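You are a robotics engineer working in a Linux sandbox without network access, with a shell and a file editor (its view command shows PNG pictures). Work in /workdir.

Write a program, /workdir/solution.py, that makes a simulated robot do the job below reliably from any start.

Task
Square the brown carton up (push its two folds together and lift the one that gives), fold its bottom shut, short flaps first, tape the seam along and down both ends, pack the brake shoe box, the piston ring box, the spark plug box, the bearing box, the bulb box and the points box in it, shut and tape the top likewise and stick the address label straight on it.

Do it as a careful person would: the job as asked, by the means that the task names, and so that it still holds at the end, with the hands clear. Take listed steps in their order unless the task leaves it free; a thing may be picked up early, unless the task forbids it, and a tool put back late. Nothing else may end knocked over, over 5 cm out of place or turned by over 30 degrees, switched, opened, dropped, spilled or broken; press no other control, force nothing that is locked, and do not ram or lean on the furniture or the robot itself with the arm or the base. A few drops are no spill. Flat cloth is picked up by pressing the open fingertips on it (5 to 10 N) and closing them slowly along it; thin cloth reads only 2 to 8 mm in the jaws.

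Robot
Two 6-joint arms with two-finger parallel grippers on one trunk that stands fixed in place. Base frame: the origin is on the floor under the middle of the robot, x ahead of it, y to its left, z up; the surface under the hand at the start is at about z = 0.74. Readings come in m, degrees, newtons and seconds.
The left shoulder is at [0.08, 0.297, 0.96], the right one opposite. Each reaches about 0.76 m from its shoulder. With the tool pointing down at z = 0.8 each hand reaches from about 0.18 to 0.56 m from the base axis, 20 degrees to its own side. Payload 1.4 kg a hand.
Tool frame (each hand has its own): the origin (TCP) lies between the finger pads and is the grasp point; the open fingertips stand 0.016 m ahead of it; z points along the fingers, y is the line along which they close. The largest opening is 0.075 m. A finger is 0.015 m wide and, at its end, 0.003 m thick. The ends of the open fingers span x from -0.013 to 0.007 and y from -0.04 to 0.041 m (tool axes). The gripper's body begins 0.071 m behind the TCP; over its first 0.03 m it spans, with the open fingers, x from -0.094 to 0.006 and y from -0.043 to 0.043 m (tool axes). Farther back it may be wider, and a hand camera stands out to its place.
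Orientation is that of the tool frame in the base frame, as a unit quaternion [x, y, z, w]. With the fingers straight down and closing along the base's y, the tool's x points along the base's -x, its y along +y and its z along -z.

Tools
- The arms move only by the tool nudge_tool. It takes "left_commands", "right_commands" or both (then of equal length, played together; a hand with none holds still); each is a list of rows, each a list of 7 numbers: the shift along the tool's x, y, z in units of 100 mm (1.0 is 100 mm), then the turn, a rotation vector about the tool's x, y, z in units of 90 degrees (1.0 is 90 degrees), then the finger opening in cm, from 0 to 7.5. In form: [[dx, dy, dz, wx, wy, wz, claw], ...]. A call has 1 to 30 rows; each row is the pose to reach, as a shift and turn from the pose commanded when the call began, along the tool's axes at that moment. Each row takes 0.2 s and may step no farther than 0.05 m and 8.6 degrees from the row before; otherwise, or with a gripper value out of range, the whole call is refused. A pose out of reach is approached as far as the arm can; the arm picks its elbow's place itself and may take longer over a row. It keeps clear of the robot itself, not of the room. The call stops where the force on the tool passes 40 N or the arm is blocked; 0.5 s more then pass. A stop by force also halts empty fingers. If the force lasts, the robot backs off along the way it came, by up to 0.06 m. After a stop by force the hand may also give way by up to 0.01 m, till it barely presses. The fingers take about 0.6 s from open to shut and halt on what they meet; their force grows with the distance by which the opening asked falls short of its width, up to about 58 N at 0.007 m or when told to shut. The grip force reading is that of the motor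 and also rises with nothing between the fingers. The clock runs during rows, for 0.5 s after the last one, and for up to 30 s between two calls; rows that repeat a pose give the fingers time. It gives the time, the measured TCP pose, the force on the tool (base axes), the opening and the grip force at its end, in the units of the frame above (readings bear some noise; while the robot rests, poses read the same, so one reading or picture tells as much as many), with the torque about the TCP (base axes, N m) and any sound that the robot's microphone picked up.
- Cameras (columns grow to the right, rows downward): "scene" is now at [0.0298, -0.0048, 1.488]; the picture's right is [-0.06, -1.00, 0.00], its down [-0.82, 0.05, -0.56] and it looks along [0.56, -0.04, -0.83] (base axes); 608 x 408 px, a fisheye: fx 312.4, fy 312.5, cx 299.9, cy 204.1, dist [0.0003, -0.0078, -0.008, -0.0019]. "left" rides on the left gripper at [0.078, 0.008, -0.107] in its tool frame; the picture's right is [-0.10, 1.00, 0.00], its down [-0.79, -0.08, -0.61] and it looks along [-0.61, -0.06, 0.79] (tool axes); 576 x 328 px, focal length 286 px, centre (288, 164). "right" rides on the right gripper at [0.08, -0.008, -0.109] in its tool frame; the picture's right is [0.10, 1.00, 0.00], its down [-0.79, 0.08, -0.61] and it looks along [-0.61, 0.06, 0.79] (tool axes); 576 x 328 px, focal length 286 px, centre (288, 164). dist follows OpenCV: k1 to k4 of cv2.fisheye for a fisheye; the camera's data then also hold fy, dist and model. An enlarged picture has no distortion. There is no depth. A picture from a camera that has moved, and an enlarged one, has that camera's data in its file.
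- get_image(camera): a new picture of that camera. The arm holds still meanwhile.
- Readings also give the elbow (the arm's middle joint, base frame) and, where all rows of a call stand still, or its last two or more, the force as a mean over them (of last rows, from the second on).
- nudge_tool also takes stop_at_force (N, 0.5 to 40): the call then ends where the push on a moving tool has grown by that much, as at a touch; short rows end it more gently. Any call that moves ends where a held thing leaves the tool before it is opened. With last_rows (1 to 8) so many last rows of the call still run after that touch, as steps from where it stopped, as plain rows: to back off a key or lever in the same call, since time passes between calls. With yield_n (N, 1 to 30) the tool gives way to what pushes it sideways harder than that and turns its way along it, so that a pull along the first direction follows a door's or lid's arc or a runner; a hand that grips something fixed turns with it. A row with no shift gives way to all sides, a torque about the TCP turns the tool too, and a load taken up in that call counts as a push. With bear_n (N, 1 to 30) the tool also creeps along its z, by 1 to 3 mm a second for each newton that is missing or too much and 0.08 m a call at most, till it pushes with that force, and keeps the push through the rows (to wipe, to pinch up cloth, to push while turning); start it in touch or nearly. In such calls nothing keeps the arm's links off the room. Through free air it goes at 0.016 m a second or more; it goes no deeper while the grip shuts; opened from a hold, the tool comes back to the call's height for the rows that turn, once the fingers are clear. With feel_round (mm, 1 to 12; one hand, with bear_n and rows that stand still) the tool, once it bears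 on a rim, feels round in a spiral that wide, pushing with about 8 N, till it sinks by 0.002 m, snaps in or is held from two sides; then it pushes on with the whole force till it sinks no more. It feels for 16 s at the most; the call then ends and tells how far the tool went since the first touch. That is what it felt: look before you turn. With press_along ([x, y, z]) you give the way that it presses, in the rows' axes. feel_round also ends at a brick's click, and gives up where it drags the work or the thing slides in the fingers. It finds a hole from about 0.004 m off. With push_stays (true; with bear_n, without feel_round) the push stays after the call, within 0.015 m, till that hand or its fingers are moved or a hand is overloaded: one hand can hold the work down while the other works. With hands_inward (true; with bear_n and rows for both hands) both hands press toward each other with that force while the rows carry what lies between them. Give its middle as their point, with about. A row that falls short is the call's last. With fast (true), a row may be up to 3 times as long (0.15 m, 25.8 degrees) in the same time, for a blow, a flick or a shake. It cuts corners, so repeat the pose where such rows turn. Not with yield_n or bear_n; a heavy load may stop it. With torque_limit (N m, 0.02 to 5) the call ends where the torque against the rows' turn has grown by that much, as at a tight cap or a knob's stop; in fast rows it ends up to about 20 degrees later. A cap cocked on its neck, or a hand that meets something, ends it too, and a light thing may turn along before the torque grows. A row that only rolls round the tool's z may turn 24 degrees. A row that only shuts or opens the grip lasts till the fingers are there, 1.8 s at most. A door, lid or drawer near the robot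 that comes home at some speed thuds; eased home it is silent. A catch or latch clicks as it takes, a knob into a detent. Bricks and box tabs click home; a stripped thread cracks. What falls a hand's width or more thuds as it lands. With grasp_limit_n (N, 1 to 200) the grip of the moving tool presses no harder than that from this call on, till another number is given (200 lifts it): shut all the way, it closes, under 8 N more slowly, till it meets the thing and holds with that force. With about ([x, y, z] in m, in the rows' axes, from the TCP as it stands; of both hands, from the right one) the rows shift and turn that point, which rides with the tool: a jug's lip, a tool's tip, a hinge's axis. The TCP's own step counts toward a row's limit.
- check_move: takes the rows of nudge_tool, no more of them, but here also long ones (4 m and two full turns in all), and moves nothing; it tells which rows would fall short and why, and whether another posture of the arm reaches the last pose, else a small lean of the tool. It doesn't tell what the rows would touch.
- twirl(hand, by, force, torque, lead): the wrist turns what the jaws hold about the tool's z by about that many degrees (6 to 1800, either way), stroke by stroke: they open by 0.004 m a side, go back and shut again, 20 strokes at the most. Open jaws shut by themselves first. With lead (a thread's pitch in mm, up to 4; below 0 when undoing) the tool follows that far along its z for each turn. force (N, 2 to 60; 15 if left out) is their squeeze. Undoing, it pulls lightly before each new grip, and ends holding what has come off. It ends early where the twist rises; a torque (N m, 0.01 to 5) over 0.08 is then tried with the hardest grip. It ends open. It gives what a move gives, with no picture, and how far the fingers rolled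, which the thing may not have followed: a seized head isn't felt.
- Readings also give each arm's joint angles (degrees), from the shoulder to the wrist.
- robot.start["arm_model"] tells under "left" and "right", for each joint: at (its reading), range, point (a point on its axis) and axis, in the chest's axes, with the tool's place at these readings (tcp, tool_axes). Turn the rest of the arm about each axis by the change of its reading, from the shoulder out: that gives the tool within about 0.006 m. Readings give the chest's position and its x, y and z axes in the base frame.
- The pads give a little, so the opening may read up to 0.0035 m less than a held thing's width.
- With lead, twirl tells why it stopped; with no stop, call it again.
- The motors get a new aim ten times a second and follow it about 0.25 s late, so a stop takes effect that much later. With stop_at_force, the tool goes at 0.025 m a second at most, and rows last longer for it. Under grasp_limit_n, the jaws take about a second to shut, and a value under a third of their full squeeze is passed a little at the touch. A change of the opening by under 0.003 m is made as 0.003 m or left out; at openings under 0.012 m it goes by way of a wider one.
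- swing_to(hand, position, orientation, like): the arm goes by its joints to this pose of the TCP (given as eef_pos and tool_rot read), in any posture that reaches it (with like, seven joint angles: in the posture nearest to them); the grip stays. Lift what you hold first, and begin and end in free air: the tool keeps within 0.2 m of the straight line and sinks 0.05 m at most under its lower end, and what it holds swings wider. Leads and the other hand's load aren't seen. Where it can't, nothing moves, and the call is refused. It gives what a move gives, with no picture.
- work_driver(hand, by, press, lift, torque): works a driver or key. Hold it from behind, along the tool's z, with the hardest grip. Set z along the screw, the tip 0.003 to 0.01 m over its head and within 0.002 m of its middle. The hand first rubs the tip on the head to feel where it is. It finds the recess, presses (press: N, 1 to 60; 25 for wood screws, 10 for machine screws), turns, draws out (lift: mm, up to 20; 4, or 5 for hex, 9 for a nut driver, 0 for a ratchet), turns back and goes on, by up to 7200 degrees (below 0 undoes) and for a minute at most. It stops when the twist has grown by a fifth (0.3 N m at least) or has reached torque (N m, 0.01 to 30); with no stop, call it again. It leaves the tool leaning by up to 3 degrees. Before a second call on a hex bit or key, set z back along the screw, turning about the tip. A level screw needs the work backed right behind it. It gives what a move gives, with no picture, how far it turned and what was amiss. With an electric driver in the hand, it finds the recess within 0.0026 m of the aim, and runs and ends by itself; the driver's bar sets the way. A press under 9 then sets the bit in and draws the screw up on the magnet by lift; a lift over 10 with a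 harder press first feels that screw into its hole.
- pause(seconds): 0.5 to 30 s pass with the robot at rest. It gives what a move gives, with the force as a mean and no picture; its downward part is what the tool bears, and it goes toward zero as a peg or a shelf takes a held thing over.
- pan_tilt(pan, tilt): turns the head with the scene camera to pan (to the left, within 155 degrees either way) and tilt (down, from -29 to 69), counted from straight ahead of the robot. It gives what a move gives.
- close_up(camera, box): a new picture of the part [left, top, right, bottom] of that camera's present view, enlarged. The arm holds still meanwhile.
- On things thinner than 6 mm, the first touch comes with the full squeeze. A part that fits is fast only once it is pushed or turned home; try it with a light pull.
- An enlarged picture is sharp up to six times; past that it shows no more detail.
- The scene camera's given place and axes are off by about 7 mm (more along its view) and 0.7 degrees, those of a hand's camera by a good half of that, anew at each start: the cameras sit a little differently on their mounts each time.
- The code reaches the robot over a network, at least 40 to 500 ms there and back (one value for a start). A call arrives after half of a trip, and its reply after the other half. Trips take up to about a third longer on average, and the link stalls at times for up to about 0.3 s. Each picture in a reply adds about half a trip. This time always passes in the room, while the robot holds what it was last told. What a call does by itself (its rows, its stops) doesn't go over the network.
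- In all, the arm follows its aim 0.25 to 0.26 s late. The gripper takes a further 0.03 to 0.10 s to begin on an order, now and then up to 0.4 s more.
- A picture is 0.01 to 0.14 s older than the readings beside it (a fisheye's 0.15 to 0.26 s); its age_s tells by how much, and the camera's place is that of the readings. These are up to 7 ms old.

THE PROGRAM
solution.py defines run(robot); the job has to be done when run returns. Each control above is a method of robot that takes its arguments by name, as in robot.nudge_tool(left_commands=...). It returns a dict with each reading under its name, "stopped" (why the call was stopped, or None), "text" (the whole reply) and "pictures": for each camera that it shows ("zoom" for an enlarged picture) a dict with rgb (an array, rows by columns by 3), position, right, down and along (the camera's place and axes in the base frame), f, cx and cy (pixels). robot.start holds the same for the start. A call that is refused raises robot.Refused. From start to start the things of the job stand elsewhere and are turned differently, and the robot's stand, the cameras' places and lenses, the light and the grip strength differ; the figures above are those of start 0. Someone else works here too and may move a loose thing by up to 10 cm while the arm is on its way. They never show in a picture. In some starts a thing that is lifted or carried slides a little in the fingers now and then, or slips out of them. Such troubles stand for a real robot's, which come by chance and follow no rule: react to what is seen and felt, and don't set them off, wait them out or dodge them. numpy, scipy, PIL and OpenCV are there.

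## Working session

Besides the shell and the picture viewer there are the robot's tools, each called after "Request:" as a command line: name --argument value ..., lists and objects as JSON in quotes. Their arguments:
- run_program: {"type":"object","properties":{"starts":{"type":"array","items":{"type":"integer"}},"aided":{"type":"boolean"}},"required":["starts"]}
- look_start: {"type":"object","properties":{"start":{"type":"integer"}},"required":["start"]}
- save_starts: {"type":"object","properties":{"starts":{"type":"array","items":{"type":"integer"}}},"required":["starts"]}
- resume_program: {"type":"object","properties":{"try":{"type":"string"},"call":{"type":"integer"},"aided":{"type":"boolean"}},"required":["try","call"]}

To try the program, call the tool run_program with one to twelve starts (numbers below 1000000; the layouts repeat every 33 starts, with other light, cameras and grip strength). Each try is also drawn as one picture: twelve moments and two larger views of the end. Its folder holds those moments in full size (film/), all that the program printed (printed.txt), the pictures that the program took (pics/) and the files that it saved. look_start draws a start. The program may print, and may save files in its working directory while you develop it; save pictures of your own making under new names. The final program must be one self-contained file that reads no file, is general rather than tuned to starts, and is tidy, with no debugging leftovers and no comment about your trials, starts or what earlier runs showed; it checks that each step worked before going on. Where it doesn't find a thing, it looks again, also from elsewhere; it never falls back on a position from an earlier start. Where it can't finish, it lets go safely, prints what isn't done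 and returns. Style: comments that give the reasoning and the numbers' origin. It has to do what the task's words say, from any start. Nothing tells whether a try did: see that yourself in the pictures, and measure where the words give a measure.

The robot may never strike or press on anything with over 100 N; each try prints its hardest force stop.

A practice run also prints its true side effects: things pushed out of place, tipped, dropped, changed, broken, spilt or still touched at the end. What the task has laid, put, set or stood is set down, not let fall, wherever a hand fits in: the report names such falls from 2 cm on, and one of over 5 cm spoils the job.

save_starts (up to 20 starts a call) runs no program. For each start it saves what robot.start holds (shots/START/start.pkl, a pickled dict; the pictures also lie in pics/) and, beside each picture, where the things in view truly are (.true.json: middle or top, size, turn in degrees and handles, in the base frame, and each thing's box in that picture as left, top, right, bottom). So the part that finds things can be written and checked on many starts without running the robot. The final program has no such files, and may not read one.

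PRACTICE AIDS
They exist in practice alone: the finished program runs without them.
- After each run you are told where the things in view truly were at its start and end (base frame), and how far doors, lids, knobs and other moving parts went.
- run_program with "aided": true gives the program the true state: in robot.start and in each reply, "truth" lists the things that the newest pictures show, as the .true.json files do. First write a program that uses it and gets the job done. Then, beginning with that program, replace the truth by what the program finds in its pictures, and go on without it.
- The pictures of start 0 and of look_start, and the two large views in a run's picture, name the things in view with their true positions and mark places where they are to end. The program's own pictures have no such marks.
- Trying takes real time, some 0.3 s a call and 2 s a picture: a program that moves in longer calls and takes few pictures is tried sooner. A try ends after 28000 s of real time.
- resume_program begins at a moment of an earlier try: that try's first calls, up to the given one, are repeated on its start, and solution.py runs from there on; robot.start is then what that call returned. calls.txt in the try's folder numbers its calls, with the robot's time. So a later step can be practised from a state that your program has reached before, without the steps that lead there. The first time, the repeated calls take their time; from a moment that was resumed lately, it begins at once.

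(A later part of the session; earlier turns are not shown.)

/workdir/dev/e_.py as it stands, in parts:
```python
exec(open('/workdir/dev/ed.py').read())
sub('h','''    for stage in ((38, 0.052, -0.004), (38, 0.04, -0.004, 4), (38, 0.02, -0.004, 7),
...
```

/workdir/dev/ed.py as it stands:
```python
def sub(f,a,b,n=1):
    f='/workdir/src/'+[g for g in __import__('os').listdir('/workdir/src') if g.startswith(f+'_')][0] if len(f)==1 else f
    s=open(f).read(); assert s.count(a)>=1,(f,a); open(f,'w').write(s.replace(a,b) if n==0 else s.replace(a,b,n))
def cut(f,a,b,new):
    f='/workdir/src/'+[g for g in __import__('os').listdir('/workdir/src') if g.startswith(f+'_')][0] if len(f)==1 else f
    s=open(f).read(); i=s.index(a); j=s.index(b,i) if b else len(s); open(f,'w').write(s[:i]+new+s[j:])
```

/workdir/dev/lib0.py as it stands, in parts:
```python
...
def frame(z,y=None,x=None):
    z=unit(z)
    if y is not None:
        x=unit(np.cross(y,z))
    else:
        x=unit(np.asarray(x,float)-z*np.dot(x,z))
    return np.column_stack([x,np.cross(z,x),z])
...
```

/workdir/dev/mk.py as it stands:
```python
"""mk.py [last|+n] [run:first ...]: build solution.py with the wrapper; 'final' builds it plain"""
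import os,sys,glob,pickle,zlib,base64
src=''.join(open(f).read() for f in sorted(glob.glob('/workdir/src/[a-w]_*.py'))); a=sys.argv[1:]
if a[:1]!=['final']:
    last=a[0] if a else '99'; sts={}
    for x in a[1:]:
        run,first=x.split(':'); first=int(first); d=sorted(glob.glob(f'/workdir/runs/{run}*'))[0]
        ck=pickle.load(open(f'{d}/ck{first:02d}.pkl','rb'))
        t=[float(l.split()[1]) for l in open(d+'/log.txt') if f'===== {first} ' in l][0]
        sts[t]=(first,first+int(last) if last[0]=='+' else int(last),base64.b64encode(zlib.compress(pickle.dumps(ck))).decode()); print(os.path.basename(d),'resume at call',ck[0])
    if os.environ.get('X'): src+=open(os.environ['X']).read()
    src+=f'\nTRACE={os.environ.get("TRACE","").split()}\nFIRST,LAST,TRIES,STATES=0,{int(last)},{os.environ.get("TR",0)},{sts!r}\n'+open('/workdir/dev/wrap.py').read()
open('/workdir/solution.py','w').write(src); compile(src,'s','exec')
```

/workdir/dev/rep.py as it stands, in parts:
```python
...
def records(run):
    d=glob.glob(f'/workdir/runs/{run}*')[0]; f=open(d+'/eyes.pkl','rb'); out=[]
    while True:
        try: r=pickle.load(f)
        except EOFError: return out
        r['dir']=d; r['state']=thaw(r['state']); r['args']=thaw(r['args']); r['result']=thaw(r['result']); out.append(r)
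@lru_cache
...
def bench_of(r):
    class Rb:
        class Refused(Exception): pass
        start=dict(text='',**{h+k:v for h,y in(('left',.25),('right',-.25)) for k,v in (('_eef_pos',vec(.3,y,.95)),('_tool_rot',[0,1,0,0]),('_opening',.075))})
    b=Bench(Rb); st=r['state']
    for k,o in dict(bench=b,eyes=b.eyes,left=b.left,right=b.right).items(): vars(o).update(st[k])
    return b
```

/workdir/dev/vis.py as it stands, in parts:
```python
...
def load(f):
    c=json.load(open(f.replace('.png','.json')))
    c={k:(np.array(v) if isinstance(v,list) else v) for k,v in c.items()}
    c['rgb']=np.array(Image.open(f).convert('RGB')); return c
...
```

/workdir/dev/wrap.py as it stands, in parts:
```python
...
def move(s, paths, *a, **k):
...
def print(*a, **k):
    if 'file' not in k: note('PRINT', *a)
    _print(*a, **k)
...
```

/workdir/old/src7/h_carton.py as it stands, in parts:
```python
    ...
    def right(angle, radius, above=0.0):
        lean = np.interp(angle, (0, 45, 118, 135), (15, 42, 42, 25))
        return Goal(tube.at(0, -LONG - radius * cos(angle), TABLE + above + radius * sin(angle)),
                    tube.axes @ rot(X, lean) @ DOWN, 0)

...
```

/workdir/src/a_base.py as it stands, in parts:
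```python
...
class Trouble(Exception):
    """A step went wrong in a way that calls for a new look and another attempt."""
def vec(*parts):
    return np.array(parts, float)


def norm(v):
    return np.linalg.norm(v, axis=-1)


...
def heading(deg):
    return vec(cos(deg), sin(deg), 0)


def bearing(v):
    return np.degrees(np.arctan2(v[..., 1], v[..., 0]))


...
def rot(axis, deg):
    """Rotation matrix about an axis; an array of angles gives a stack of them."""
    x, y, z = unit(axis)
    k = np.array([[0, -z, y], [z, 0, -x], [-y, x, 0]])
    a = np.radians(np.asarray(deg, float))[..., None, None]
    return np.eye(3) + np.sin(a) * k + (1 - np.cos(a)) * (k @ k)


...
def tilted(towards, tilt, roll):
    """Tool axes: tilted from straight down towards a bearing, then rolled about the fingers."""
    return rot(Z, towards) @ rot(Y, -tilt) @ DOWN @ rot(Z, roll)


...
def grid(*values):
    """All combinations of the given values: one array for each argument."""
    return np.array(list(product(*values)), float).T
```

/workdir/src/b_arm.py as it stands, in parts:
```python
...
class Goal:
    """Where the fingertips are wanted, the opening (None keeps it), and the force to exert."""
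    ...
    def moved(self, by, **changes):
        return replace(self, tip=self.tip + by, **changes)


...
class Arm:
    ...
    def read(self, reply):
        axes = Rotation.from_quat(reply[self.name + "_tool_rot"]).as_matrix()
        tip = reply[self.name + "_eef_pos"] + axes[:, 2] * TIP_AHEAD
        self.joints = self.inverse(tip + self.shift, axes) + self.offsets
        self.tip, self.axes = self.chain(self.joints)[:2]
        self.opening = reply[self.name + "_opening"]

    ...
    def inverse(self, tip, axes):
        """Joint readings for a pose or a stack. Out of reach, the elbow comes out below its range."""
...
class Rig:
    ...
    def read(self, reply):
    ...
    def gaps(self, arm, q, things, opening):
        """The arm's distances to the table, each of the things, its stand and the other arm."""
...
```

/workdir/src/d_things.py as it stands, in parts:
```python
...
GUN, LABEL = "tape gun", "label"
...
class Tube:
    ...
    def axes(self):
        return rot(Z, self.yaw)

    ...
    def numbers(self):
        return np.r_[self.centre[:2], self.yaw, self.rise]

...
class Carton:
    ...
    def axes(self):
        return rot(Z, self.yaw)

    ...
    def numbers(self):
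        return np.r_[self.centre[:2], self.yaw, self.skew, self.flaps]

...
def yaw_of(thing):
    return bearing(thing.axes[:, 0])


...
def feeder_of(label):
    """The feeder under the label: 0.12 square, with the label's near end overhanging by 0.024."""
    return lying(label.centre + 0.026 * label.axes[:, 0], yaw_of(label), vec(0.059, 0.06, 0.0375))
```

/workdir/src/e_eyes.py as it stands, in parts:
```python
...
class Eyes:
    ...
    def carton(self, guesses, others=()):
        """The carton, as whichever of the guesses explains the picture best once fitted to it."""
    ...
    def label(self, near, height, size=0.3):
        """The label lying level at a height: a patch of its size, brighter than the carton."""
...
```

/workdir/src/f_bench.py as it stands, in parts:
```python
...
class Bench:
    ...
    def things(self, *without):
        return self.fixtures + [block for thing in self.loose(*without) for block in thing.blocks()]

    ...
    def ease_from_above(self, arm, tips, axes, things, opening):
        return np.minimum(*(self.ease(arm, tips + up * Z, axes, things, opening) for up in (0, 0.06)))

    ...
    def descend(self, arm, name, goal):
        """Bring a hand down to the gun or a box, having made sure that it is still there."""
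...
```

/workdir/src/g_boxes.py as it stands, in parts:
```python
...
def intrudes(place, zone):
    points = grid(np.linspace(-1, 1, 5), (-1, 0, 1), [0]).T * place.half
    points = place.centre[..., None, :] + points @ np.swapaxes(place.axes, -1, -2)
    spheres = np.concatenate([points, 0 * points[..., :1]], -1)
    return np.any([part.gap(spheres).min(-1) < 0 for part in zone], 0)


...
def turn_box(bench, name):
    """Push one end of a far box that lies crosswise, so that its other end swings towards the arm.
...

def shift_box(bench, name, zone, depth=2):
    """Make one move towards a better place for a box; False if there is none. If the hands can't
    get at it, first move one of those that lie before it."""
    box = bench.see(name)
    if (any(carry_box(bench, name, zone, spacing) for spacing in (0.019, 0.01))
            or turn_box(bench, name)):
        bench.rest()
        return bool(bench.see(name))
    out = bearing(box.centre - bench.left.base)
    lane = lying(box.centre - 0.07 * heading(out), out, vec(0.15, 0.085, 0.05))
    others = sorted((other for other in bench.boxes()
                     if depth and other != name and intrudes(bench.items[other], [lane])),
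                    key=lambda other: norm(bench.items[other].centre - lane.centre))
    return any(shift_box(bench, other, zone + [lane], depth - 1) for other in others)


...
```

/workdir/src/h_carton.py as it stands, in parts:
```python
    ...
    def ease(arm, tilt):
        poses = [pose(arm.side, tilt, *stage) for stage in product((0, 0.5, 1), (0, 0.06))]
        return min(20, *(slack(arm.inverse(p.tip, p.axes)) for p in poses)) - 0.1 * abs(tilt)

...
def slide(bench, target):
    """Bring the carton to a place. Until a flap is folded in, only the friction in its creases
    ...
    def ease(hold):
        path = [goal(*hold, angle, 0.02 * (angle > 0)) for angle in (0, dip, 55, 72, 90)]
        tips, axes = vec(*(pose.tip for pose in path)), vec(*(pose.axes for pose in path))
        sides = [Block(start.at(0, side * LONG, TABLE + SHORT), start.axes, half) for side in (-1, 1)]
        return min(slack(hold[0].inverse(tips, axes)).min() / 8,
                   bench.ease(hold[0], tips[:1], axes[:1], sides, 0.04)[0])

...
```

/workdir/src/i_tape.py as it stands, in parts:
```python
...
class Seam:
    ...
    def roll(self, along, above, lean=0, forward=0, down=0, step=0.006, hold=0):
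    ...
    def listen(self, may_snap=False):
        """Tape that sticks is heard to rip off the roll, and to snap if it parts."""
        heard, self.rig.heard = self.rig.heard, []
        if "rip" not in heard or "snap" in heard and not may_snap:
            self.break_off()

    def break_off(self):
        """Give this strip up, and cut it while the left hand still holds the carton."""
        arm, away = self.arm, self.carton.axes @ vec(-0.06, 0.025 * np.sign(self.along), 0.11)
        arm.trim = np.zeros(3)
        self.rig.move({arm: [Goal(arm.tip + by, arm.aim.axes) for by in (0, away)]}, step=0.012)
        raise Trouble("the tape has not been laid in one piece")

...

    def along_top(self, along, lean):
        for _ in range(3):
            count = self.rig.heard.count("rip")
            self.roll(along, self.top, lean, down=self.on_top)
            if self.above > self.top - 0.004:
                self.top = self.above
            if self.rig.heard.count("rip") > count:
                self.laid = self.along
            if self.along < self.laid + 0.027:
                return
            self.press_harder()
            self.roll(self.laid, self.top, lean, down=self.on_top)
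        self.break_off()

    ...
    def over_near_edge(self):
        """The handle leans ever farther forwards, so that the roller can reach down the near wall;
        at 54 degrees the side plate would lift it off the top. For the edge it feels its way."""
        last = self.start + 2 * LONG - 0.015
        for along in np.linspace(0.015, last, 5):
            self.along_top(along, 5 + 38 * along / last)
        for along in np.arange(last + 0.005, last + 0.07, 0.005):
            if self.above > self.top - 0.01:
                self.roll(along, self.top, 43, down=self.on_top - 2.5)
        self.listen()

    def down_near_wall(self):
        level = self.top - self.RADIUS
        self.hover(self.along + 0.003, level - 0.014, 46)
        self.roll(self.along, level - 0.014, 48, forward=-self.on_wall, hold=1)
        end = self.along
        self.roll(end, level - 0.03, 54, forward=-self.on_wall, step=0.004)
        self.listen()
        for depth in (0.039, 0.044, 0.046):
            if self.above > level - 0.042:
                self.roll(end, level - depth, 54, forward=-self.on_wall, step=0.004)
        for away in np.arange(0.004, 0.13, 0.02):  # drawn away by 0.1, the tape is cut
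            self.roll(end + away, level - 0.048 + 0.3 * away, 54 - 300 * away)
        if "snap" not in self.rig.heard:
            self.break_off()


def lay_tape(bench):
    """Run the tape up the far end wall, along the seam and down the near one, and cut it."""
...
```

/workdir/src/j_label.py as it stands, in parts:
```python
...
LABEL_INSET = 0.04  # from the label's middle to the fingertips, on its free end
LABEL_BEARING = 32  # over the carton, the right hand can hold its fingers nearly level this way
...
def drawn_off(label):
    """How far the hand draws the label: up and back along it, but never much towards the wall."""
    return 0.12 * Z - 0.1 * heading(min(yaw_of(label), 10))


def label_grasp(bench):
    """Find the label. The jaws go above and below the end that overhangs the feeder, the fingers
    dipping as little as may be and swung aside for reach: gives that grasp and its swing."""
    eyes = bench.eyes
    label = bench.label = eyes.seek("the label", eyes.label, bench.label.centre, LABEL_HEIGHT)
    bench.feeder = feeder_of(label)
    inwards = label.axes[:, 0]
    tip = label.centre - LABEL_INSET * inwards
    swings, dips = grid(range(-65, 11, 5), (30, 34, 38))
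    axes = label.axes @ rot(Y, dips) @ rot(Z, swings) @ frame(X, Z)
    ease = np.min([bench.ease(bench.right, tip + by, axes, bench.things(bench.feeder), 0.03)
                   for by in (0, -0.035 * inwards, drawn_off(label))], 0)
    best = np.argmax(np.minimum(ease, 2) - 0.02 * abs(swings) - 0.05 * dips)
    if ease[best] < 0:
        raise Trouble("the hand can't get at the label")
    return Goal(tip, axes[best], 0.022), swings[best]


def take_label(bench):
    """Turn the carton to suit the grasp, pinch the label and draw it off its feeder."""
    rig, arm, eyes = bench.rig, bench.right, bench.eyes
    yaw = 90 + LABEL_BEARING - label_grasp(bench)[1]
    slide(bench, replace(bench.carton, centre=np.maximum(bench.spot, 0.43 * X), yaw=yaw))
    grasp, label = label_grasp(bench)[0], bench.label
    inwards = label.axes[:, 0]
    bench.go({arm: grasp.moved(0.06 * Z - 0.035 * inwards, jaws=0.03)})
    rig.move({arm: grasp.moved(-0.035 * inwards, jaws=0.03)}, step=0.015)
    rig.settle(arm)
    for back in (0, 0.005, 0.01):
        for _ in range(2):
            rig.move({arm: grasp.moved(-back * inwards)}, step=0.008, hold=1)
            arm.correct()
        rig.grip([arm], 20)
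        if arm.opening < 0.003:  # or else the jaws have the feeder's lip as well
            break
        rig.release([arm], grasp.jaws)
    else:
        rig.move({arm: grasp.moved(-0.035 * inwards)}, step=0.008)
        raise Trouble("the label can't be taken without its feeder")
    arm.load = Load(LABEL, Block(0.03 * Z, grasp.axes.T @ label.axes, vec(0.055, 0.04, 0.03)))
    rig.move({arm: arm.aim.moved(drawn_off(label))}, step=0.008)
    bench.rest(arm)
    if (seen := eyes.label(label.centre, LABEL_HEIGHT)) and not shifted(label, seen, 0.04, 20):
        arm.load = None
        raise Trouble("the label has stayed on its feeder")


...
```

```bash
cd /workdir/dev; grep -a -B3 "PRINT" ../runs/128_start80/log.txt | grep -a "label\|PRINT" | sed -E 's/ +/ /g' | cut -c1-120 | head -20; cat > s_.py <<'E'
exec(open('rep.py').read())
rs=[r for r in records('128_start80') if r['name']=='label' and r['result'] is not None and r['n']>100]
for r in rs[:1]+rs[4:6]:
    b=bench_of(r); label=r['result']; b.feeder=feeder_of(label); inwards=label.axes[:,0]; tip=label.centre-LABEL_INSET*inwards
    swings, dips = grid(range(-65, 11, 5), (30, 34, 38)); axes = label.axes @ rot(Y, dips) @ rot(Z, swings) @ frame(X, Z)
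    es=np.array([b.ease(b.right, tip + by, axes, b.things(b.feeder), 0.03) for by in (0, -0.035 * inwards, drawn_off(label))])
    print(r['n'],np.round(label.centre,3),yaw_of(label),np.round(b.carton.numbers()[:3],3),np.round(b.items[GUN].origin,3),yaw_of(b.items[GUN]),b.eyes.edge,b.eyes.wall)
    for k in np.argsort(-es.min(0))[:3]:
        q=b.right.inverse(tip-0.035*inwards,axes[k])
        print('  ',swings[k],dips[k],np.round(es[:,k],2),np.round(b.right.inverse(tip+drawn_off(label),axes[k])),np.round(q),np.round(b.rig.gaps(b.right,q,b.things(b.feeder),.03)*1000).astype(int).tolist())
E
python s_.py
```

```text
783 1445.4 label [ 0.453 -0.4 0.815] y4 err [-3. -1. 0.] -1
783 1445.4 PRINT the hand can't get at the label; trying again
790 1450.6 label [ 0.453 -0.4 0.815] y5 err [-3. -1. 0.] -0
792 1450.6 label [ 0.453 -0.4 0.815] y4 err [-3. -1. 0.] -1
792 1450.6 PRINT the hand can't get at the label; trying again
798 1456.6 label None
798 1456.6 > take_label
799 1456.6 label [ 0.453 -0.4 0.815] y5 err [-3. -1. 0.] -0
799 1456.6 PRINT the hand can't get at the label; trying again
805 1462.0 label None
805 1462.0 > take_label
806 1462.0 label [ 0.453 -0.4 0.815] y5 err [-3. -1. 0.] -0
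806 1462.0 PRINT the hand can't get at the label; trying again
875 1592.0 PRINT Done.
758 [ 0.454 -0.4    0.815] 4.612855711162126 [ 0.409  0.031 62.   ] [ 0.324 -0.238  0.769] -70.1875 0.2440000000000001 -0.48399999999999976
   -55.0 38.0 [0.76 0.46 0.59] [  1. -50. 168.   4. 141.  86.] [  2.  26. 169. -71. 142.  88.] [58, 73, 315, 880, 180, 259, 216, 182, 183, 45, 5, 8, 57, 299, 110, 492]
   -25.0 38.0 [1.07 0.2  1.38] [-43. -49. 162.  10.  75.  62.] [-27.  12. 171. -62.  88.  71.] [59, 15, 360, 915, 237, 314, 251, 237, 239, 82, 53, 13, 58, 300, 111, 505]
   -50.0 38.0 [1.2  0.2  0.59] [ -6. -54. 168.   6. 130.  82.] [ -2.  23. 171. -74. 134.  84.] [58, 63, 326, 883, 187, 266, 217, 188, 190, 45, 13, 9, 56, 304, 106, 495]
799 [ 0.453 -0.4    0.815] 4.541098570409075 [  0.434   0.028 141.25 ] [ 0.324 -0.238  0.769] -70.1875 0.2440000000000001 -0.48399999999999976
   -55.0 38.0 [0.76 0.46 0.6 ] [  1. -50. 168.   4. 141.  87.] [  2.  25. 169. -71. 142.  88.] [58, 73, 315, 880, 142, 178, 144, 146, 289, 45, 5, 8, 57, 298, 110, 492]
   -50.0 38.0 [1.2 0.2 0.6] [ -6. -54. 168.   6. 131.  82.] [ -2.  23. 171. -73. 134.  84.] [58, 63, 326, 883, 149, 180, 150, 152, 297, 45, 13, 9, 56, 304, 106, 495]
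   -20.0 38.0 [1.28 0.45 0.2 ] [-48. -44. 160.  11.  67.  58.] [-32.  11. 169. -57.  80.  68.] [60, 6, 360, 924, 215, 231, 215, 217, 362, 93, 59, 13, 58, 300, 116, 506]
806 [ 0.453 -0.4    0.815] 4.545590874629795 [  0.434   0.028 141.5  ] [ 0.324 -0.238  0.769] -70.1875 0.2440000000000001 -0.48399999999999976
   -55.0 38.0 [0.76 0.46 0.6 ] [  1. -50. 168.   4. 141.  87.] [  2.  26. 169. -71. 142.  88.] [58, 73, 315, 880, 142, 177, 144, 146, 289, 45, 5, 8, 57, 298, 110, 492]
   -50.0 38.0 [1.2 0.2 0.6] [ -6. -54. 168.   6. 131.  82.] [ -2.  23. 171. -73. 134.  84.] [58, 63, 326, 883, 149, 179, 150, 152, 297, 45, 13, 9, 56, 304, 106, 495]
   -55.0 34.0 [0.62 0.29 0.19] [  1. -52. 171.  -0. 141.  87.] [  2.  33. 171. -83. 142.  88.] [57, 73, 315, 880, 142, 178, 144, 146, 289, 45, 4, 7, 54, 295, 105, 492]
```

```bash
cd /workdir; C=110 dev/m 128_start80 779 835 | grep -v "^[0-9]* l .*r \[.4[89]" | cut -c1-110 | awk 'NR<8 || NR>30'; cd dev; sed -i 's/rs\[:1\]+rs\[4:6\]/rs[1:2]/; s/\[:3\]:$/[:1]:/' s_.py; cat >> s_.py <<'E'
    e=es.min(0); k=np.argmax(np.minimum(e, 2) - 0.02 * abs(swings) - 0.05 * dips); print(swings[k],dips[k],e[k])
E
python s_.py
```

```text
779 l [.334 .04 .809] e[-1 -1 1] F2 r [.528 .018 .809] e[3 -2 1] F2 
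780 l [.31 .056 .805] e[-1 -3 -3] r [.545 .004 .808] e[-3 4 0] 
782 carton Carton [.434 .028 142. 2.438 90. 90. 90. 90.] T[.311 .12 .792] y-38 t90 btf=90 ftf=90 ltf=91 rtf=90
783 label [.453 -0.4 .815] y4 err [-3. -1. 0.] -1
783 PRINT the hand can't get at the label; trying again
784 l [.486 .411 1.136] e[0 -1 0] r [.505 -.298 1.128] e[0 0 -1] 
787 ===== 13 sticking on the label real 1373
811 carton Carton [.434 .028 142. 2.625 90. 90. 90. 90.] T[.311 .12 .792] y-38 t90 btf=90 ftf=90 ltf=91 rtf=90
812 label None
812 > take_label
813 label [.454 -0.4 .815] y4 err [-2. -1. 0.] -1
814 carton Carton [.434 .028 142. 2.625 90. 90. 90. 90.] T[.311 .12 .792] y-38 t90 btf=90 ftf=90 ltf=91 rtf=90
815 label [.453 -0.4 .815] y4 err [-3. -1. 0.] -1
817 r [.38 -.405 .82] e[2 1 5] o29.9 
818 r [.379 -.406 .815] e[0 -1 0] o29.9 
819 r [.412 -.404 .815] e[-1 -1 0] o22.1 
820 r [.413 -.404 .815] e[-1 -1 0] o22.1 
821 r [.422 -.405 .83] e[9 -2 15] r4 
822 r [.313 -.409 .928] e[0 1 -7] 
824 label None
824 > lay_label
825 carton Carton [.434 .028 142. 2.625 90. 90. 90. 90.] T[.311 .12 .792] y-38 t90 btf=90 ftf=90 ltf=91 rtf=90
827 r [.44 -.008 .94] e[0 0 2] 
828 r [.441 -.008 .939] e[0 1 1] 
829 carton Carton [.434 .028 141.75 2.625 90. 90. 90. 90.] T[.311 .12 .792] y-38 t90 btf=90 ftf=90 ltf=91 rtf=
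830 r [.429 -.022 .862] e[4 7 9] 
832 l [.478 .041 .85] e[0 3 4] F5 
833 r [.428 -.024 .855] e[2 4 2] o10.2 
834 r [.408 -.052 .855] e[4 4 -2] o10.2 
835 r [.367 -.105 .888] e[3 2 -5] o10.5 
783 [ 0.453 -0.4    0.815] 4.279837728635159 [  0.434   0.028 142.   ] [ 0.324 -0.238  0.769] -70.1875 0.2440000000000001 -0.48399999999999976
   -55.0 38.0 [0.76 0.48 0.63] [  1. -49. 168.   5. 142.  87.] [  2.  25. 169. -70. 142.  88.] [58, 73, 314, 880, 142, 177, 144, 146, 289, 45, 5, 8, 57, 298, 110, 492]
-20.0 30.0 -0.017451797900974952
```

```bash
cd /workdir/dev; cat > s_.py <<'E'
exec(open('/workdir/dev/ed.py').read())
sub('j','''def label_grasp(bench):
    """Find the label. The jaws go above and below the end that overhangs the feeder, the fingers
    dipping as little as may be and swung aside for reach: gives that grasp and its swing."""''','''def label_grasp(bench, swing):
    """Find the label. The jaws go above and below the end that overhangs the feeder, the fingers
    dipping as little as may be and swung aside for reach: gives that grasp and its swing, which
    is kept near the given one."""''')
sub('j','''    best = np.argmax(np.minimum(ease, 2) - 0.02 * abs(swings) - 0.05 * dips)
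    if ease[best] < 0:
        raise Trouble("the hand can't get at the label")
''','''    if ease.max() < 0:
        raise Trouble("the hand can't get at the label")
    merit = np.interp(ease, (0, 0.2, 2), (-0.5, 0.2, 2), left=-np.inf)
    best = np.argmax(merit - 0.02 * abs(swings - swing) - 0.05 * dips)
''')
sub('j','''    yaw = 90 + LABEL_BEARING - label_grasp(bench)[1]
    slide(bench, replace(bench.carton, centre=np.maximum(bench.spot, 0.43 * X), yaw=yaw))
    grasp, label = label_grasp(bench)[0], bench.label
''','''    _, swing = label_grasp(bench, 0)
    slide(bench, replace(bench.carton, centre=np.maximum(bench.spot, 0.43 * X),
                         yaw=90 + LABEL_BEARING - swing))
    grasp, label = label_grasp(bench, swing)[0], bench.label
''')
E
python s_.py; cd ..; grep -a -B7 "PRINT a pose was out" runs/128_start82/log.txt | sed -E 's/ +/ /g; s/\| T.*//' | cut -c1-200;  grep -a -B2 -A2 "spark plug box has moved" runs/128_start83/log.txt | sed -E 's/ +/ /g; s/\| T.*//' | cut -c1-200; grep -a "spark" runs/128_start83/log.txt | grep -av PRINT | sed -E 's/ +/ /g; s/\| T.*//' | cut -c1-150 | awk '{k=$0; sub(/^[^[]*/,"",k); k=substr(k,1,12); if(k!=p) print; p=k}' | head -8
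```

```text
350 709.5 r [0.272 0.097 0.892] e[-7 5 -6] r1 o21.8 
351 710.8 r [0.273 0.097 0.895] e[-5 5 -2] r0 o21.8 
352 712.0 r [0.277 0.095 0.898] e[-2 3 0] r1 o21.8 
353 713.5 r [0.286 0.079 0.903] e[ 10 -14 6] r3 F6 o21.8 
354 715.9 r [0.293 0.09 0.886] e[3 3 4] r1 F6 o21.8 
355 718.4 ! right hand out of reach, approached as far as the arm can: row 8 (row 8: the arm would meet the robot's body; short by 0.006 m and 0.0 degrees)
355 718.4 r [0.272 0.068 0.933] e[0 0 0] r0 o21.8 
355 718.4 PRINT a pose was out of reach; trying again
504 902.3 spark plug box None
506 907.0 spark plug box [0.785 0.435 0.753] y-76 err [-5. -0. 0.] 0
506 907.0 PRINT the spark plug box has moved; trying again
507 908.5 l [0.486 0.416 1.139] e[0 0 0] r0 o0.0 r [ 0.498 -0.298 1.146] e[0 1 1] r0 o0.0 
511 911.7 carton Carton [0.431 0.083 0. 3. 1.25 1.25 0. 0. ] T[0.587 0.086 0.792] y0 t90 bbf=90 fbf=90 lbf=90 rbf=90 rw=87
 12 5.3 spark plug box [0.731 0.388 0.753] y-71 err [-17. -7. 0.] -0
 64 94.1 spark plug box [0.743 0.395 0.753] y-71 err [-5. -0. 0.] 0
500 897.1 > shift_box spark plug box
501 897.1 spark plug box [0.743 0.395 0.753] y-71 err [-5. -0. 0.] 0
501 897.1 > carry_box spark plug box
506 907.0 spark plug box [0.785 0.435 0.753] y-76 err [-5. -0. 0.] 0
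512 911.7 > shift_box spark plug box
513 911.7 spark plug box [0.785 0.435 0.753] y-76 err [-5. -0. 0.] -0
```

```bash
cd /workdir/dev; cat > s_.py <<'E'
exec(open('rep.py').read())
last=None
for r in records('128_start83'):
    t=r['truth']
    if not t: continue
    items=t.values() if isinstance(t,dict) else t
    g=[x for x in items if 'gun' in str(x.get('name',''))] if not isinstance(t,dict) else [v for k,v in t.items() if 'gun' in k]
    if g:
        s=str({k:(np.round(v,3).tolist() if not isinstance(v,(str,dict)) else 0) for k,v in g[0].items() if k in('middle','turn','centre','center','pos','yaw','turned')})
        if s!=last and r['n']>480: print(r['n'],r['name'],s)
        last=s
print(g, list(t)[:2] if isinstance(t,dict) else t[0])
E
python s_.py | cut -c1-200 | head -20
```

```text
522 carton {'centre': [0.405, -0.227, 0.769], 'yaw': -54.0}
579 carton {'centre': [0.404, -0.226, 0.769], 'yaw': -54.0}
623 carton {'centre': [0.404, -0.227, 0.769], 'yaw': -54.0}
642 carton {'centre': [0.402, -0.225, 0.769], 'yaw': -53.0}
687 carton {'centre': [0.402, -0.226, 0.769], 'yaw': -53.0}
774 carton {'centre': [0.401, -0.225, 0.769], 'yaw': -52.0}
837 carton {'centre': [0.374, -0.219, 0.769], 'yaw': -50.0}
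872 carton {'centre': [0.38, -0.216, 0.769], 'yaw': -55.0}
882 carton {'centre': [0.379, -0.217, 0.769], 'yaw': -54.0}
900 carton {'centre': [0.377, -0.216, 0.769], 'yaw': -53.0}
935 carton {'centre': [0.38, -0.215, 0.769], 'yaw': -55.0}
945 carton {'centre': [0.38, -0.215, 0.769], 'yaw': -54.0}
991 carton {'centre': [0.38, -0.215, 0.769], 'yaw': -55.0}
1016 carton {'centre': [0.349, -0.21, 0.769], 'yaw': -52.0}
1047 carton {'centre': [0.365, -0.204, 0.769], 'yaw': -61.0}
1057 carton {'centre': [0.368, -0.216, 0.769], 'yaw': -59.0}
1080 carton {'centre': [0.365, -0.214, 0.769], 'yaw': -59.0}
1088 carton {'centre': [0.365, -0.213, 0.769], 'yaw': -59.0}
1123 carton {'centre': [0.37, -0.212, 0.769], 'yaw': -62.0}
1130 carton {'centre': [0.371, -0.217, 0.769], 'yaw': -61.0}
```

```bash
cd /workdir; cat dev/tp.py | head -30; python dev/tp.py 128_start82 0 | tail -c 900; echo; python dev/tp.py 128_start84 0 | tail -c 900; echo;  python dev/tp.py 125_start62 1 | tail -c 900
```

```text
"""tp.py RUN [k ...]: roller track (along, above, across in mm) in each lay_tape"""
import sys,re,glob,numpy as np
d=sorted(glob.glob('/workdir/runs/'+sys.argv[1]+'*'))[0]; ks=[int(x) for x in sys.argv[2:]]
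k=-1;on=False;out=[]
for l in open(d+'/log.txt'):
    if '=====' in l: step=int(l.split()[3])
    if '> lay_tape' in l: k+=1;on=True;c=None;out.append([]);top=0.74+.101+(.076 if step==6 else .002);snd='';go=0
    elif on and ('PRINT' in l or '=====' in l): on=False
    if not on: continue
    m=re.search(r'carton Carton \[([^\]]*)\]',l)
    if m and c is None:
        v=[float(x) for x in m[1].split()];c=np.array([v[0],v[1],top]);a=np.radians(v[2]);R=np.array([[np.cos(a),-np.sin(a),0],[np.sin(a),np.cos(a),0],[0,0,1]]); out[-1].append('n%s step%d y%.0f sk%.0f'%(l.split()[0],step,v[2],v[3]))
    if 'held gun' in l: out[-1].append('held'+re.sub(r'array|\'|[a-z(),.]| +(?= )','',l.split('held gun')[1].strip()))
    if 'heard' in l: snd=''.join(w[0].upper() for w in l.split('heard:')[1].replace(',',' ').split())
    m=re.search(r'ROLLER (\S+) m(\S+) .* f \[([^\]]*)\]',l)
    if m and go and out[-1][-1]!='L':
        f=np.array([float(x) for x in m[3].replace(',',' ').split()])@R
        out[-1][-1]+='(%s m%s f%.0f,%.0f)'%(m[1],m[2],f[1],f[2])
    m=re.search(r' ([lr]) \[([^\]]*)\] e\[([^\]]*)\] r(\d+)( F\d+)?',l)
    if m and c is not None:
        p=(np.array([float(x) for x in m[2].split()])-c)@R*1e3; e=np.array([float(x) for x in m[3].split()])@R
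        if m[1]=='l': go=1; out[-1].append('L') if out[-1][-1]!='L' else 0
        elif go: out[-1].append('%.0f,%.0f%s%s'%(p[1],p[2],('x%.0f'%p[0]) if abs(p[0])>4 else '',snd)); snd=''
for i,o in enumerate(out):
    if not ks or i in ks: print(i,' '.join(o))
0 n295 step6 y64 sk-3 heldT [-16 -4 1] [-5 8 6] 6 1 L -155,-36 -118,-30 -116,-29 -117,-25 -116,-17 -117,-11 -117,-6 -117,-2 -117,2 -117,6 -114,11 -113,14 -121,26 -127,-22 -126,-28 -125,-31 -113,-42R -112,-41 -112,-28x-5R -113,-15 -113,-6R -120,0 -123,33 -94,31 -93,18R -89,17 -66,17R -44,17R -21,18R -1,17R L 21,16R 38,13R 55,11R 72,9x-5R 93,6R 96,7 100,7 105,7 110,8R 115,8 122,7 139,-11x-5R 156,-16x9 150,-25 149,-22 145,-19 130,-14x-8 128,-31x5 137,16x-24

0 n291 step6 y64 sk-4 heldT [-6 12 0] [1 6 2] -0 1 L -155,-33 -119,-32x-4R -119,-30 -119,-25 -119,-18 -119,-11 -118,-7 -119,-1 -118,1 -115,7 -114,10 -126,26 -125,-29 -126,-33 -127,-34 -127,-36 -115,-45R -115,-44 -114,-31x-4R -114,-21 -114,-10R -121,-5 -124,35 -124,34 -120,20 -120,20 -98,24 -95,12R -91,12 -69,12R -44,12R -22,12R -1,11R L 21,11R 35,9R 55,8R 74,6x-5R 89,5R 93,6 98,6 103,6R 108,6 114,6 132,-12x-5 148,-16x7 143,-23 140,-25 137,-23 123,-17x-8R 122,-32R 123,-44R 123,-50 130,-54 142,-60x-7 167,-48 188,-40 209,-32 229,-25S 247,-19 L 213,60 -98,-121x-555 -99,-123x-556 -98,-145x-556 -97,-150x-556 -97,-150x-556 -27,-96x-381

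1 n747 step12 y64 sk2 heldT [11 26 -0] [6 5 0] -4 -0 L -151,-20 -122,-36 -122,-35 -122,-27 -122,-18 -122,-12 -122,-6 -122,-3 -120,2 -115,8 -129,26x5 -129,-27 -129,-33 -130,-37 -131,-39 -117,-50RSR -117,-47SR -117,-34R -118,-26 -117,-17 -117,-14R -123,-10 -124,25 -98,23 -105,14R -102,14x4 -76,14R -42,13R -21,13R 1,13R L 17,12R 37,11R 55,9R 76,8R 85,6 91,7 94,7 100,6 106,7 110,7 114,7 132,-5x-6 146,-14x11 140,-24 140,-24 137,-21 124,-13x-10 124,-32x5SR 141,54x-46S
```

```bash
cd /workdir; for d in runs/12[158]_* runs/122_*; do python dev/tp.py $(basename $d) | sed "s/^/$(basename $d | sed s/start//) /"; done > /tmp/tp.txt; python - <<'E'
import re
out=[]
for l in open('/tmp/tp.txt'):
    p=l.split(' L ')
    if len(p)<3: continue
    pts=[(int(a),int(b),s) for a,b,s in re.findall(r'(-?\d+),(-?\d+)(?:x-?\d+)?([RS]*)',p[2])]
    if len(pts)<8: continue
    top=pts[4][1]; laid=0; gap=0; k=0
    for k,(a,b,s) in enumerate(pts):
        if k>4 and b<top-8: break
        if 'R' in s: laid=a
        if k>4: gap=max(gap,a-laid)
    feel=''.join(s for a,b,s in pts[5:k])
    rest=''.join(f'{b}{s}' for a,b,s in pts[k:] if s and a<170)
    out.append((gap,f"{gap}:{feel}|{rest}"))
print(len(out),' '.join(o for g,o in sorted(out)[::-1][:40]))
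E
```

```text
96 84:SRRR|-67S 77:|-60R 70:| 59:|-35SR-47R 57:RRR|-68S 38:|-32SR54S 25:R|-11R-32R-45R 25:R|-11R-30R-42R 24:R|-13R-30R-39R 22:R|-12R-30R-47R 21:R|-32R-49R 21:R|-14R-30R-45R 19:R|-16R-32R-44R 19:R|-11R-30R-40R 18:R|-31R-42R 17:R|-8R-32R-47R 17:R|-18R-38R-48R 17:R|-13R-37R-46R 16:|-36R-44R-49SR 16:R|-7R-25R-43R 16:R|-37R-48R 16:R|-35R-50R 16:R|-34R-43R 16:R|-15R-30R-42R 16:R|-13R-31R-48R 16:R|-12R-32R-42R 15:R|-9R-28R-38R 15:R|-9R-25R-37R 15:R|-19R-39R-48R 15:R|-11R-31R 15:R|-10R-32R-42R 14:|-14R-31R-40R 14:R|-9R-30R-46R 14:R|-15R-34R-43R 14:R|-14R-30R-47R 14:R|-14R-27R-46R 14:R|-12R-31R-44R 14:R|-12R-28R-46R 14:R|-12R-26R-40R 14:R|-11R-30R-47R
```

```bash
cd /workdir/dev; cat > s_.py <<'E'
exec(open('/workdir/dev/ed.py').read())
sub('i','''    def along_top(self, along, lean):
        for _ in range(3):
            count = self.rig.heard.count("rip")
            self.roll(along, self.top, lean, down=self.on_top)
''','''    def along_top(self, along, lean, lighter=0.0):
        count = self.rig.heard.count("rip")
        for _ in range(3):
            self.roll(along, self.top, lean, down=self.on_top - lighter)
''')
sub('i','''            if self.along < self.laid + 0.027:
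''','''            if self.along < self.laid + 0.029 or self.above < self.top - 0.008:
''')
sub('i','''                self.roll(along, self.top, 43, down=self.on_top - 2.5)
''','''                self.along_top(along, 43, lighter=2.5)
''')
sub('i','''        self.roll(end, level - 0.03, 54, forward=-self.on_wall, step=0.004)
        self.listen()
''','''        self.roll(end, level - 0.03, 54, forward=-self.on_wall, step=0.004)
        if "snap" in self.rig.heard:
            self.break_off()
''')
sub('i','''        if "snap" not in self.rig.heard:
            self.break_off()


''','''        if not {"rip", "snap"} <= set(self.rig.heard):
            self.break_off()


''')
sub('i','''        arm, away = self.arm, self.carton.axes @ vec(-0.06, 0.025 * np.sign(self.along), 0.11)
''','''        arm = self.arm
        away = self.carton.axes @ (vec(-0.06, -0.025, 0.11) if self.along < 0 else vec(-0.02, 0, 0.13))
''')
sub('g','''def shift_box(bench, name, zone, depth=2):''','''def drag_box(bench, name):
    """Draw a box that is too far away for the jaws nearer, under the fingertips."""
    box = bench.items[name]
    top = box.centre + box.half[2] * Z
    arm = min(bench.arms, key=lambda arm: norm(top - arm.base))
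    out, tilts = bearing(top - arm.base), np.arange(20, 57, 2)
    ease = bench.ease_from_above(arm, top, tilted(out, tilts, 0), bench.things(box), 0)
    if norm((top - arm.base)[:2]) < 0.6 or ease.max() < 0:
        return False
    tilt, nearer = tilts[np.minimum(ease, 1).argmax()], -0.06 * heading(out)
    bench.descend(arm, name, Goal(top + 0.01 * Z, tilted(out, tilt, 0), 0))
    bench.rig.move({arm: [Goal(top + t * nearer + 0.004 * Z, tilted(out, tilt - 10 * t, 0), 0, -force * Z)
                          for t, force in ((0, 0), (0, 4), (1, 4), (1, 0))]}, step=0.006)
    bench.items[name] = replace(box, centre=box.centre + nearer)
    bench.rig.move({arm: arm.aim.moved(0.07 * Z)})
    return True


def shift_box(bench, name, zone, depth=2):''')
sub('g','''            or turn_box(bench, name)):''','''            or turn_box(bench, name) or drag_box(bench, name)):''')
E
python s_.py; grep -n "def tilted" -A6 ../src/a_base.py; python mk.py +1 128_start83:9; grep -a "===== 9" ../runs/128_start83/log.txt | head -3; sed -n 1,200p wrap.py | grep -n "STATES\|attempt" | cut -c1-200
```

```text
92:def tilted(towards, tilt, roll):
93-    """Tool axes: tilted from straight down towards a bearing, then rolled about the fingers."""
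94-    return rot(Z, towards) @ rot(Y, -tilt) @ DOWN @ rot(Z, roll)
95-
96-
97-@dataclass
98-class Block:
128_start83 resume at call 413
413  745.9 ===== 9 packing the boxes real 681
720 1374.2 ===== 9 packing the boxes real 1222
1028 2073.8 ===== 9 packing the boxes real 1754
120:    _att=Bench.attempt
121:    Bench.attempt=lambda s,a,*x,**k:_att(s,a,*x,tries=TRIES)
135:    if STATES:
137:        FIRST, LAST, STATE = STATES[min(STATES, key=lambda t: abs(t - robot.start['t']))]; D.t = robot.start['t']
```

```bash
cd /workdir/dev; cat > s_.py <<'E'
exec(open('/workdir/dev/ed.py').read())
cut('g','''    ease = bench.ease_from_above(arm, top, tilted(out, tilts, 0)''','''    bench.rig.move({arm: arm.aim.moved(0.07 * Z)})
    return True''','''    things, nearer = bench.things(box), -0.06 * heading(out)
    place = replace(box, centre=box.centre + nearer)
    ease = bench.ease_from_above(arm, top, tilted(out, tilts, 0), things, 0)
    if norm((top - arm.base)[:2]) < 0.6 or ease.max() < 0 or intrudes(place, things):
        return False
    tilt = tilts[np.minimum(ease, 1).argmax()]
    path = [Goal(top + t * nearer + 0.004 * Z, tilted(out, tilt - 10 * t, 0), 0, -force * Z)
            for t, force in ((0, 0), (0, 4), (1, 4), (1, 0))]
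    bench.descend(arm, name, path[0].moved(0.006 * Z))
    bench.rig.move({arm: path}, step=0.006)
    bench.items[name] = place
''')
E
cat ed.py; python s_.py; grep -n "def drag_box" -A22 ../src/g_boxes.py | tail -9; sed -n 128,165p wrap.py | cut -c1-220
```

```text
def sub(f,a,b,n=1):
    f='/workdir/src/'+[g for g in __import__('os').listdir('/workdir/src') if g.startswith(f+'_')][0] if len(f)==1 else f
    s=open(f).read(); assert s.count(a)>=1,(f,a); open(f,'w').write(s.replace(a,b) if n==0 else s.replace(a,b,n))
def cut(f,a,b,new):
    f='/workdir/src/'+[g for g in __import__('os').listdir('/workdir/src') if g.startswith(f+'_')][0] if len(f)==1 else f
    s=open(f).read(); i=s.index(a); j=s.index(b,i) if b else len(s); open(f,'w').write(s[:i]+new+s[j:])
237-    bench.descend(arm, name, path[0].moved(0.006 * Z))
238-    bench.rig.move({arm: path}, step=0.006)
239-    bench.items[name] = place
240-    bench.rig.move({arm: arm.aim.moved(0.07 * Z)})
241-    return True
242-
243-
244-def shift_box(bench, name, zone, depth=2):
245-    """Make one move towards a better place for a box; False if there is none. If the hands can't
        if k == 1: note('mount', b.eyes.mount * [1e3, 1e3, 1e3, 1, 1, 1], [(a.offsets, a.shift * 1e3) for a in b.arms], b.eyes.edge, b.eyes.wall, b.spot, [(f.centre[:2], f.half[:2]) for f in b.fixtures[1:]])
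        return globals().get(step.__name__, step)(b)
    return what, g
T0 = time.time(); STEPS = tuple(staged(k, *s) for k, s in enumerate(STEPS))
_init = Bench.__init__
def init(s, robot):
    _init(s, robot); D.bench = s
    if STATES:
        global FIRST, LAST
        FIRST, LAST, STATE = STATES[min(STATES, key=lambda t: abs(t - robot.start['t']))]; D.t = robot.start['t']
        D.n, st = pickle.loads(zlib.decompress(base64.b64decode(STATE)))
        for k, o in parts_of(s).items(): vars(o).update(thaw(st[k]))
        s.eyes.pan = None; s.eyes.turn(0)
Bench.__init__ = init
_run = run
def run(robot):
    try: _run(Proxy(robot))
    except SystemExit: pass
    finally:
        with suppress(Exception):
            for n, t in sorted(D.truth.items()): note('TRUE', n, *[t.get(k) for k in ('centre', 'yaw', 'tilt', 'now') if k in t])
        note('END real %.0f' % (time.time() - T0)); _print('calls', D.n, 't', D.t, 'real %.0f' % (time.time() - T0))
```

```bash
cd /workdir/dev; python - <<'E'
s=open('mk.py').read()
s=s.replace("""run,first=x.split(':'); first=int(first);""","""run,first=x.split(':'); first,_,at=first.partition('@'); first=int(first);""")
s=s.replace("""        sts[t]=""","""        if at:
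            f=open(d+'/eyes.pkl','rb')
            while (r:=pickle.load(f))['n']<int(at): pass
            ck=(r['n'],r['state']); t=[float(l.split()[1]) for l in open(d+'/log.txt') if l.split()[:1]==[str(r['n'])]][0]
        sts[t]=""")
open('mk.py','w').write(s)
E
python mk.py +1 128_start83:9@511
```

```text
128_start83 resume at call 511
```

Request:
resume_program --try "128_start83" --call 511 --aided true

```text
start 83: the program ran to its end; ended at 4233 s after 1468 calls; force stops 0; side effects: none; picture: runs/129_start83/film.png
truly, at the start (base frame, m): brake shoe box middle [0.647, 0.413, 0.758], turned 80.0 degrees; brown carton inside top [0.483, 0.105, 0.818], turned -90.0 degrees; piston ring box middle [0.58, 0.277, 0.749], turned -112.0 degrees; spark plug box middle [0.748, 0.395, 0.753], turned 109.0 degrees; bearing box middle [0.477, 0.321, 0.751], turned 9.0 degrees; bulb box middle [0.397, 0.301, 0.759], turned -64.0 degrees; points box middle [0.398, 0.459, 0.752], turned -26.0 degrees; address label middle [0.643, -0.375, 0.815], turned -90.0 degrees; brown carton back bottom flap middle [0.439, -0.045, 0.751], turned to 0.0 degrees (shut 90.0, open 0.0); brown carton right bottom flap middle [0.443, -0.08, 0.744], turned to -0.0 degrees (shut 90.0, open 0.0); brown carton front bottom flap middle [0.439, 0.105, 0.742], turned to 0.0 degrees (shut 90.0, open 0.0); brown carton left bottom flap middle [0.443, 0.14, 0.748], turned to 0.0 degrees (shut 90.0, open 0.0); brown carton back wall middle [0.528, -0.045, 0.751], turned to 178.0 degrees (shut 90.0, open 0.0); brown carton left wall middle [0.528, 0.14, 0.748], turned to 2.0 degrees (shut 90.0, open 0.0); brown carton left top flap middle [0.613, 0.14, 0.748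], turned to 0.0 degrees (shut 90.0, open 0.0); brown carton back top flap middle [0.617, -0.045, 0.751], turned to 0.0 degrees (shut 90.0, open 0.0)
truly, at the end (base frame, m): brown carton middle [0.485, -0.067, 0.792], turned -158.0 degrees; brake shoe box middle [0.387, -0.042, 0.766], turned -59.0 degrees; brown carton inside top [0.456, 0.005, 0.749], turned -158.0 degrees; piston ring box middle [0.46, 0.527, 0.749], turned -61.0 degrees; spark plug box middle [0.79, 0.435, 0.753], turned 104.0 degrees; bearing box middle [0.418, 0.383, 0.751], turned 91.0 degrees; bulb box middle [0.451, 0.018, 0.763], turned -62.0 degrees; points box middle [0.51, 0.063, 0.76], turned -59.0 degrees; address label middle [0.643, -0.375, 0.815], turned -90.0 degrees; brown carton front top flap middle [0.485, -0.067, 0.881], turned to 0.5 degrees (shut 90.0, open 0.0); brown carton right top flap middle [0.35, -0.041, 0.878], turned to -0.0 degrees (shut 90.0, open 0.0); red tape gun middle [0.336, -0.266, 0.769], turned -25.0 degrees; label feeder middle [0.669, -0.375, 0.777], turned -90.0 degrees; brown carton back top flap middle [0.421, 0.072, 0.883], turned to 0.7 degrees (shut 90.0, open 0.0); brown carton left top flap middle [0.556, 0.045, 0.878], turned to 1.2 degrees (shut 90.0, open 0.0)
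truly, parts that move: brown carton back bottom flap turns from 90 (shut) to 0 (open) degrees: 0 at the start, -2 to 90.3 on the way, 89.3 at the end; brown carton right bottom flap turns from 90 (shut) to 0 (open) degrees: -0 at the start, -0 to 151.2 on the way, 89.7 at the end; brown carton front bottom flap turns from 90 (shut) to 0 (open) degrees: 0 at the start, -1.4 to 90.4 on the way, 89.3 at the end; brown carton left bottom flap turns from 90 (shut) to 0 (open) degrees: 0 at the start, 0 to 155.9 on the way, 89.7 at the end; brown carton back wall turns from 90 (shut) to 0 (open) degrees: 178 at the start, 45 to 178 on the way, 92.6 at the end; brown carton left wall turns from 90 (shut) to 0 (open) degrees: 2 at the start, 2 to 135 on the way, 87.4 at the end; brown carton left top flap turns from 90 (shut) to 0 (open) degrees: 0 at the start, 0 to 3.2 on the way, 1.2 at the end; brown carton back top flap turns from 90 (shut) to 0 (open) degrees: 0 at the start, 0 to 1.7 on the way, 0.7 at the end
the spark plug box can't be got at; trying again
the spark plug box can't be got at; trying again
the spark plug box can't be got at; trying again
the spark plug box can't be got at; trying again
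the spark plug box can't be got at; trying again
the spark plug box can't be got at; trying again
the spark plug box can't be got at; trying again
the spark plug box can't be got at; trying again
the spark plug box can't be got at; trying again
the spark plug box can't be got at; trying again
the spark plug box can't be got at; trying again
the spark plug box can't be got at; trying again
the spark plug box can't be got at; trying again
the spark plug box can't be got at; trying again
the spark plug box can't be got at; trying again
the spark plug box can't be got at; trying again
the spark plug box can't be got at; trying again
the spark plug box can't be got at; trying again
the spark plug box can't be got at; trying again
the spark plug box can't be got at; trying again
the spark plug box can't be got at; trying again
the spark plug box can't be got at; trying again
the spark plug box can't be got at; trying again
the spark plug box can't be got at; trying again
Stopped: the spark plug box can't be got at. Not done: packing the boxes, folding the short top flaps, folding the long top flaps, taping the top, sticking on the label, putting the tape gun back
calls 1979 t 4233.0 real 3469
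```

```bash
cd /workdir/dev; cat > s_.py <<'E'
exec(open('rep.py').read())
r=[r for r in records('129_start83') if r['n']>515][0]
b=bench_of(r); box=b.items['spark plug box']; arm=b.left
print(box.centre,arm.shift,arm.offsets)
for back in (0,.005,.009):
  top=box.centre+box.half[2]*Z; out=bearing(top-arm.base); top=top-back*heading(out)
  for tilt in (44,48,52,56,60):
    ax=tilted(out,tilt,0); q=arm.inverse(top,ax); q2=arm.inverse(top+.06*Z,ax)
    print(back,tilt,np.round(q).tolist(),round(q2[2]),np.round(b.rig.gaps(arm,q,b.things(box),0)*1000).astype(int).tolist()[:8])
E
python s_.py
```

```text
[0.785 0.435 0.753] [0.    0.002 0.003] [ 0.188  0.085  0.425 -0.368  0.517  0.   ]
0 44 [-11.0, 88.0, -62.0, 110.0, 90.0, 0.0] -69 [173, 743, 238, 310, 329, 157, 191, 124]
0 48 [-11.0, 89.0, -40.0, 83.0, 90.0, 0.0] -46 [173, 743, 168, 296, 290, 154, 190, 122]
0 52 [-11.0, 90.0, -21.0, 58.0, 90.0, 0.0] -25 [164, 743, 143, 260, 247, 152, 189, 121]
0 56 [-11.0, 92.0, -4.0, 36.0, 90.0, 0.0] -6 [92, 743, 141, 229, 205, 148, 166, 119]
0 60 [-11.0, 93.0, 12.0, 15.0, 90.0, 0.0] 12 [14, 743, 141, 213, 182, 144, 149, 117]
0.005 44 [-11.0, 88.0, -55.0, 102.0, 90.0, 0.0] -62 [173, 743, 213, 310, 317, 157, 191, 124]
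0.005 48 [-11.0, 89.0, -33.0, 76.0, 90.0, 0.0] -39 [173, 743, 156, 287, 276, 154, 190, 122]
0.005 52 [-11.0, 90.0, -14.0, 52.0, 90.0, 0.0] -18 [138, 743, 141, 247, 234, 152, 184, 121]
0.005 56 [-11.0, 92.0, 3.0, 29.0, 90.0, 0.0] 1 [63, 743, 141, 221, 193, 148, 159, 119]
0.005 60 [-11.0, 87.0, 27.0, 6.0, 90.0, 0.0] 27 [7, 743, 141, 210, 182, 160, 151, 126]
0.009 44 [-11.0, 88.0, -49.0, 97.0, 90.0, 0.0] -56 [173, 743, 195, 307, 307, 157, 191, 124]
0.009 48 [-11.0, 89.0, -28.0, 70.0, 90.0, 0.0] -33 [173, 743, 149, 277, 264, 154, 190, 122]
0.009 52 [-11.0, 90.0, -9.0, 46.0, 90.0, 0.0] -13 [116, 743, 141, 237, 221, 152, 177, 121]
0.009 56 [-11.0, 92.0, 9.0, 24.0, 90.0, 0.0] 7 [40, 743, 141, 215, 186, 148, 154, 119]
0.009 60 [-11.0, 84.0, 33.0, 3.0, 90.0, 0.0] 33 [7, 743, 141, 209, 183, 167, 152, 130]
```

```bash
cd /workdir/dev; cat > s_.py <<'E'
exec(open('rep.py').read())
r=[r for r in records('129_start83') if r['n']>515][0]
b=bench_of(r); box=b.items['spark plug box']; arm=b.left
for back in (-.02,-.01,0,.005):
  top=box.centre+box.half[2]*Z; out=bearing(top-arm.base); top=top-back*heading(out); o=[]
  for roll in (0,15,30,45,60,90):
    tw,tilt=grid(range(-15,16,5),range(50,80,2))
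    e=b.ease_from_above(arm,top,tilted(out+tw,tilt,roll),b.things(box),0); k=e.argmax(); o.append((roll,int(tw[k]),int(tilt[k]),round(float(e[k]),1)))
  print(back,o)
E
python s_.py
```

```text
-0.02 [(0, 15, 76, -0.0), (15, -5, 70, -0.1), (30, -15, 70, -0.0), (45, -10, 70, 1.0), (60, -15, 72, 1.7), (90, -15, 70, 2.0)]
-0.01 [(0, -15, 68, -0.6), (15, 10, 68, -0.1), (30, -10, 66, 0.7), (45, -10, 68, 1.9), (60, -15, 70, 2.6), (90, -10, 68, 2.8)]
0 [(0, 5, 62, 0.2), (15, -5, 62, 0.7), (30, -15, 64, 1.6), (45, -10, 66, 2.7), (60, -15, 68, 3.2), (90, -5, 66, 3.2)]
0.005 [(0, 0, 60, 0.4), (15, -15, 62, 1.0), (30, -10, 62, 1.9), (45, -15, 66, 3.0), (60, -15, 66, 3.5), (90, 0, 66, 3.3)]
```

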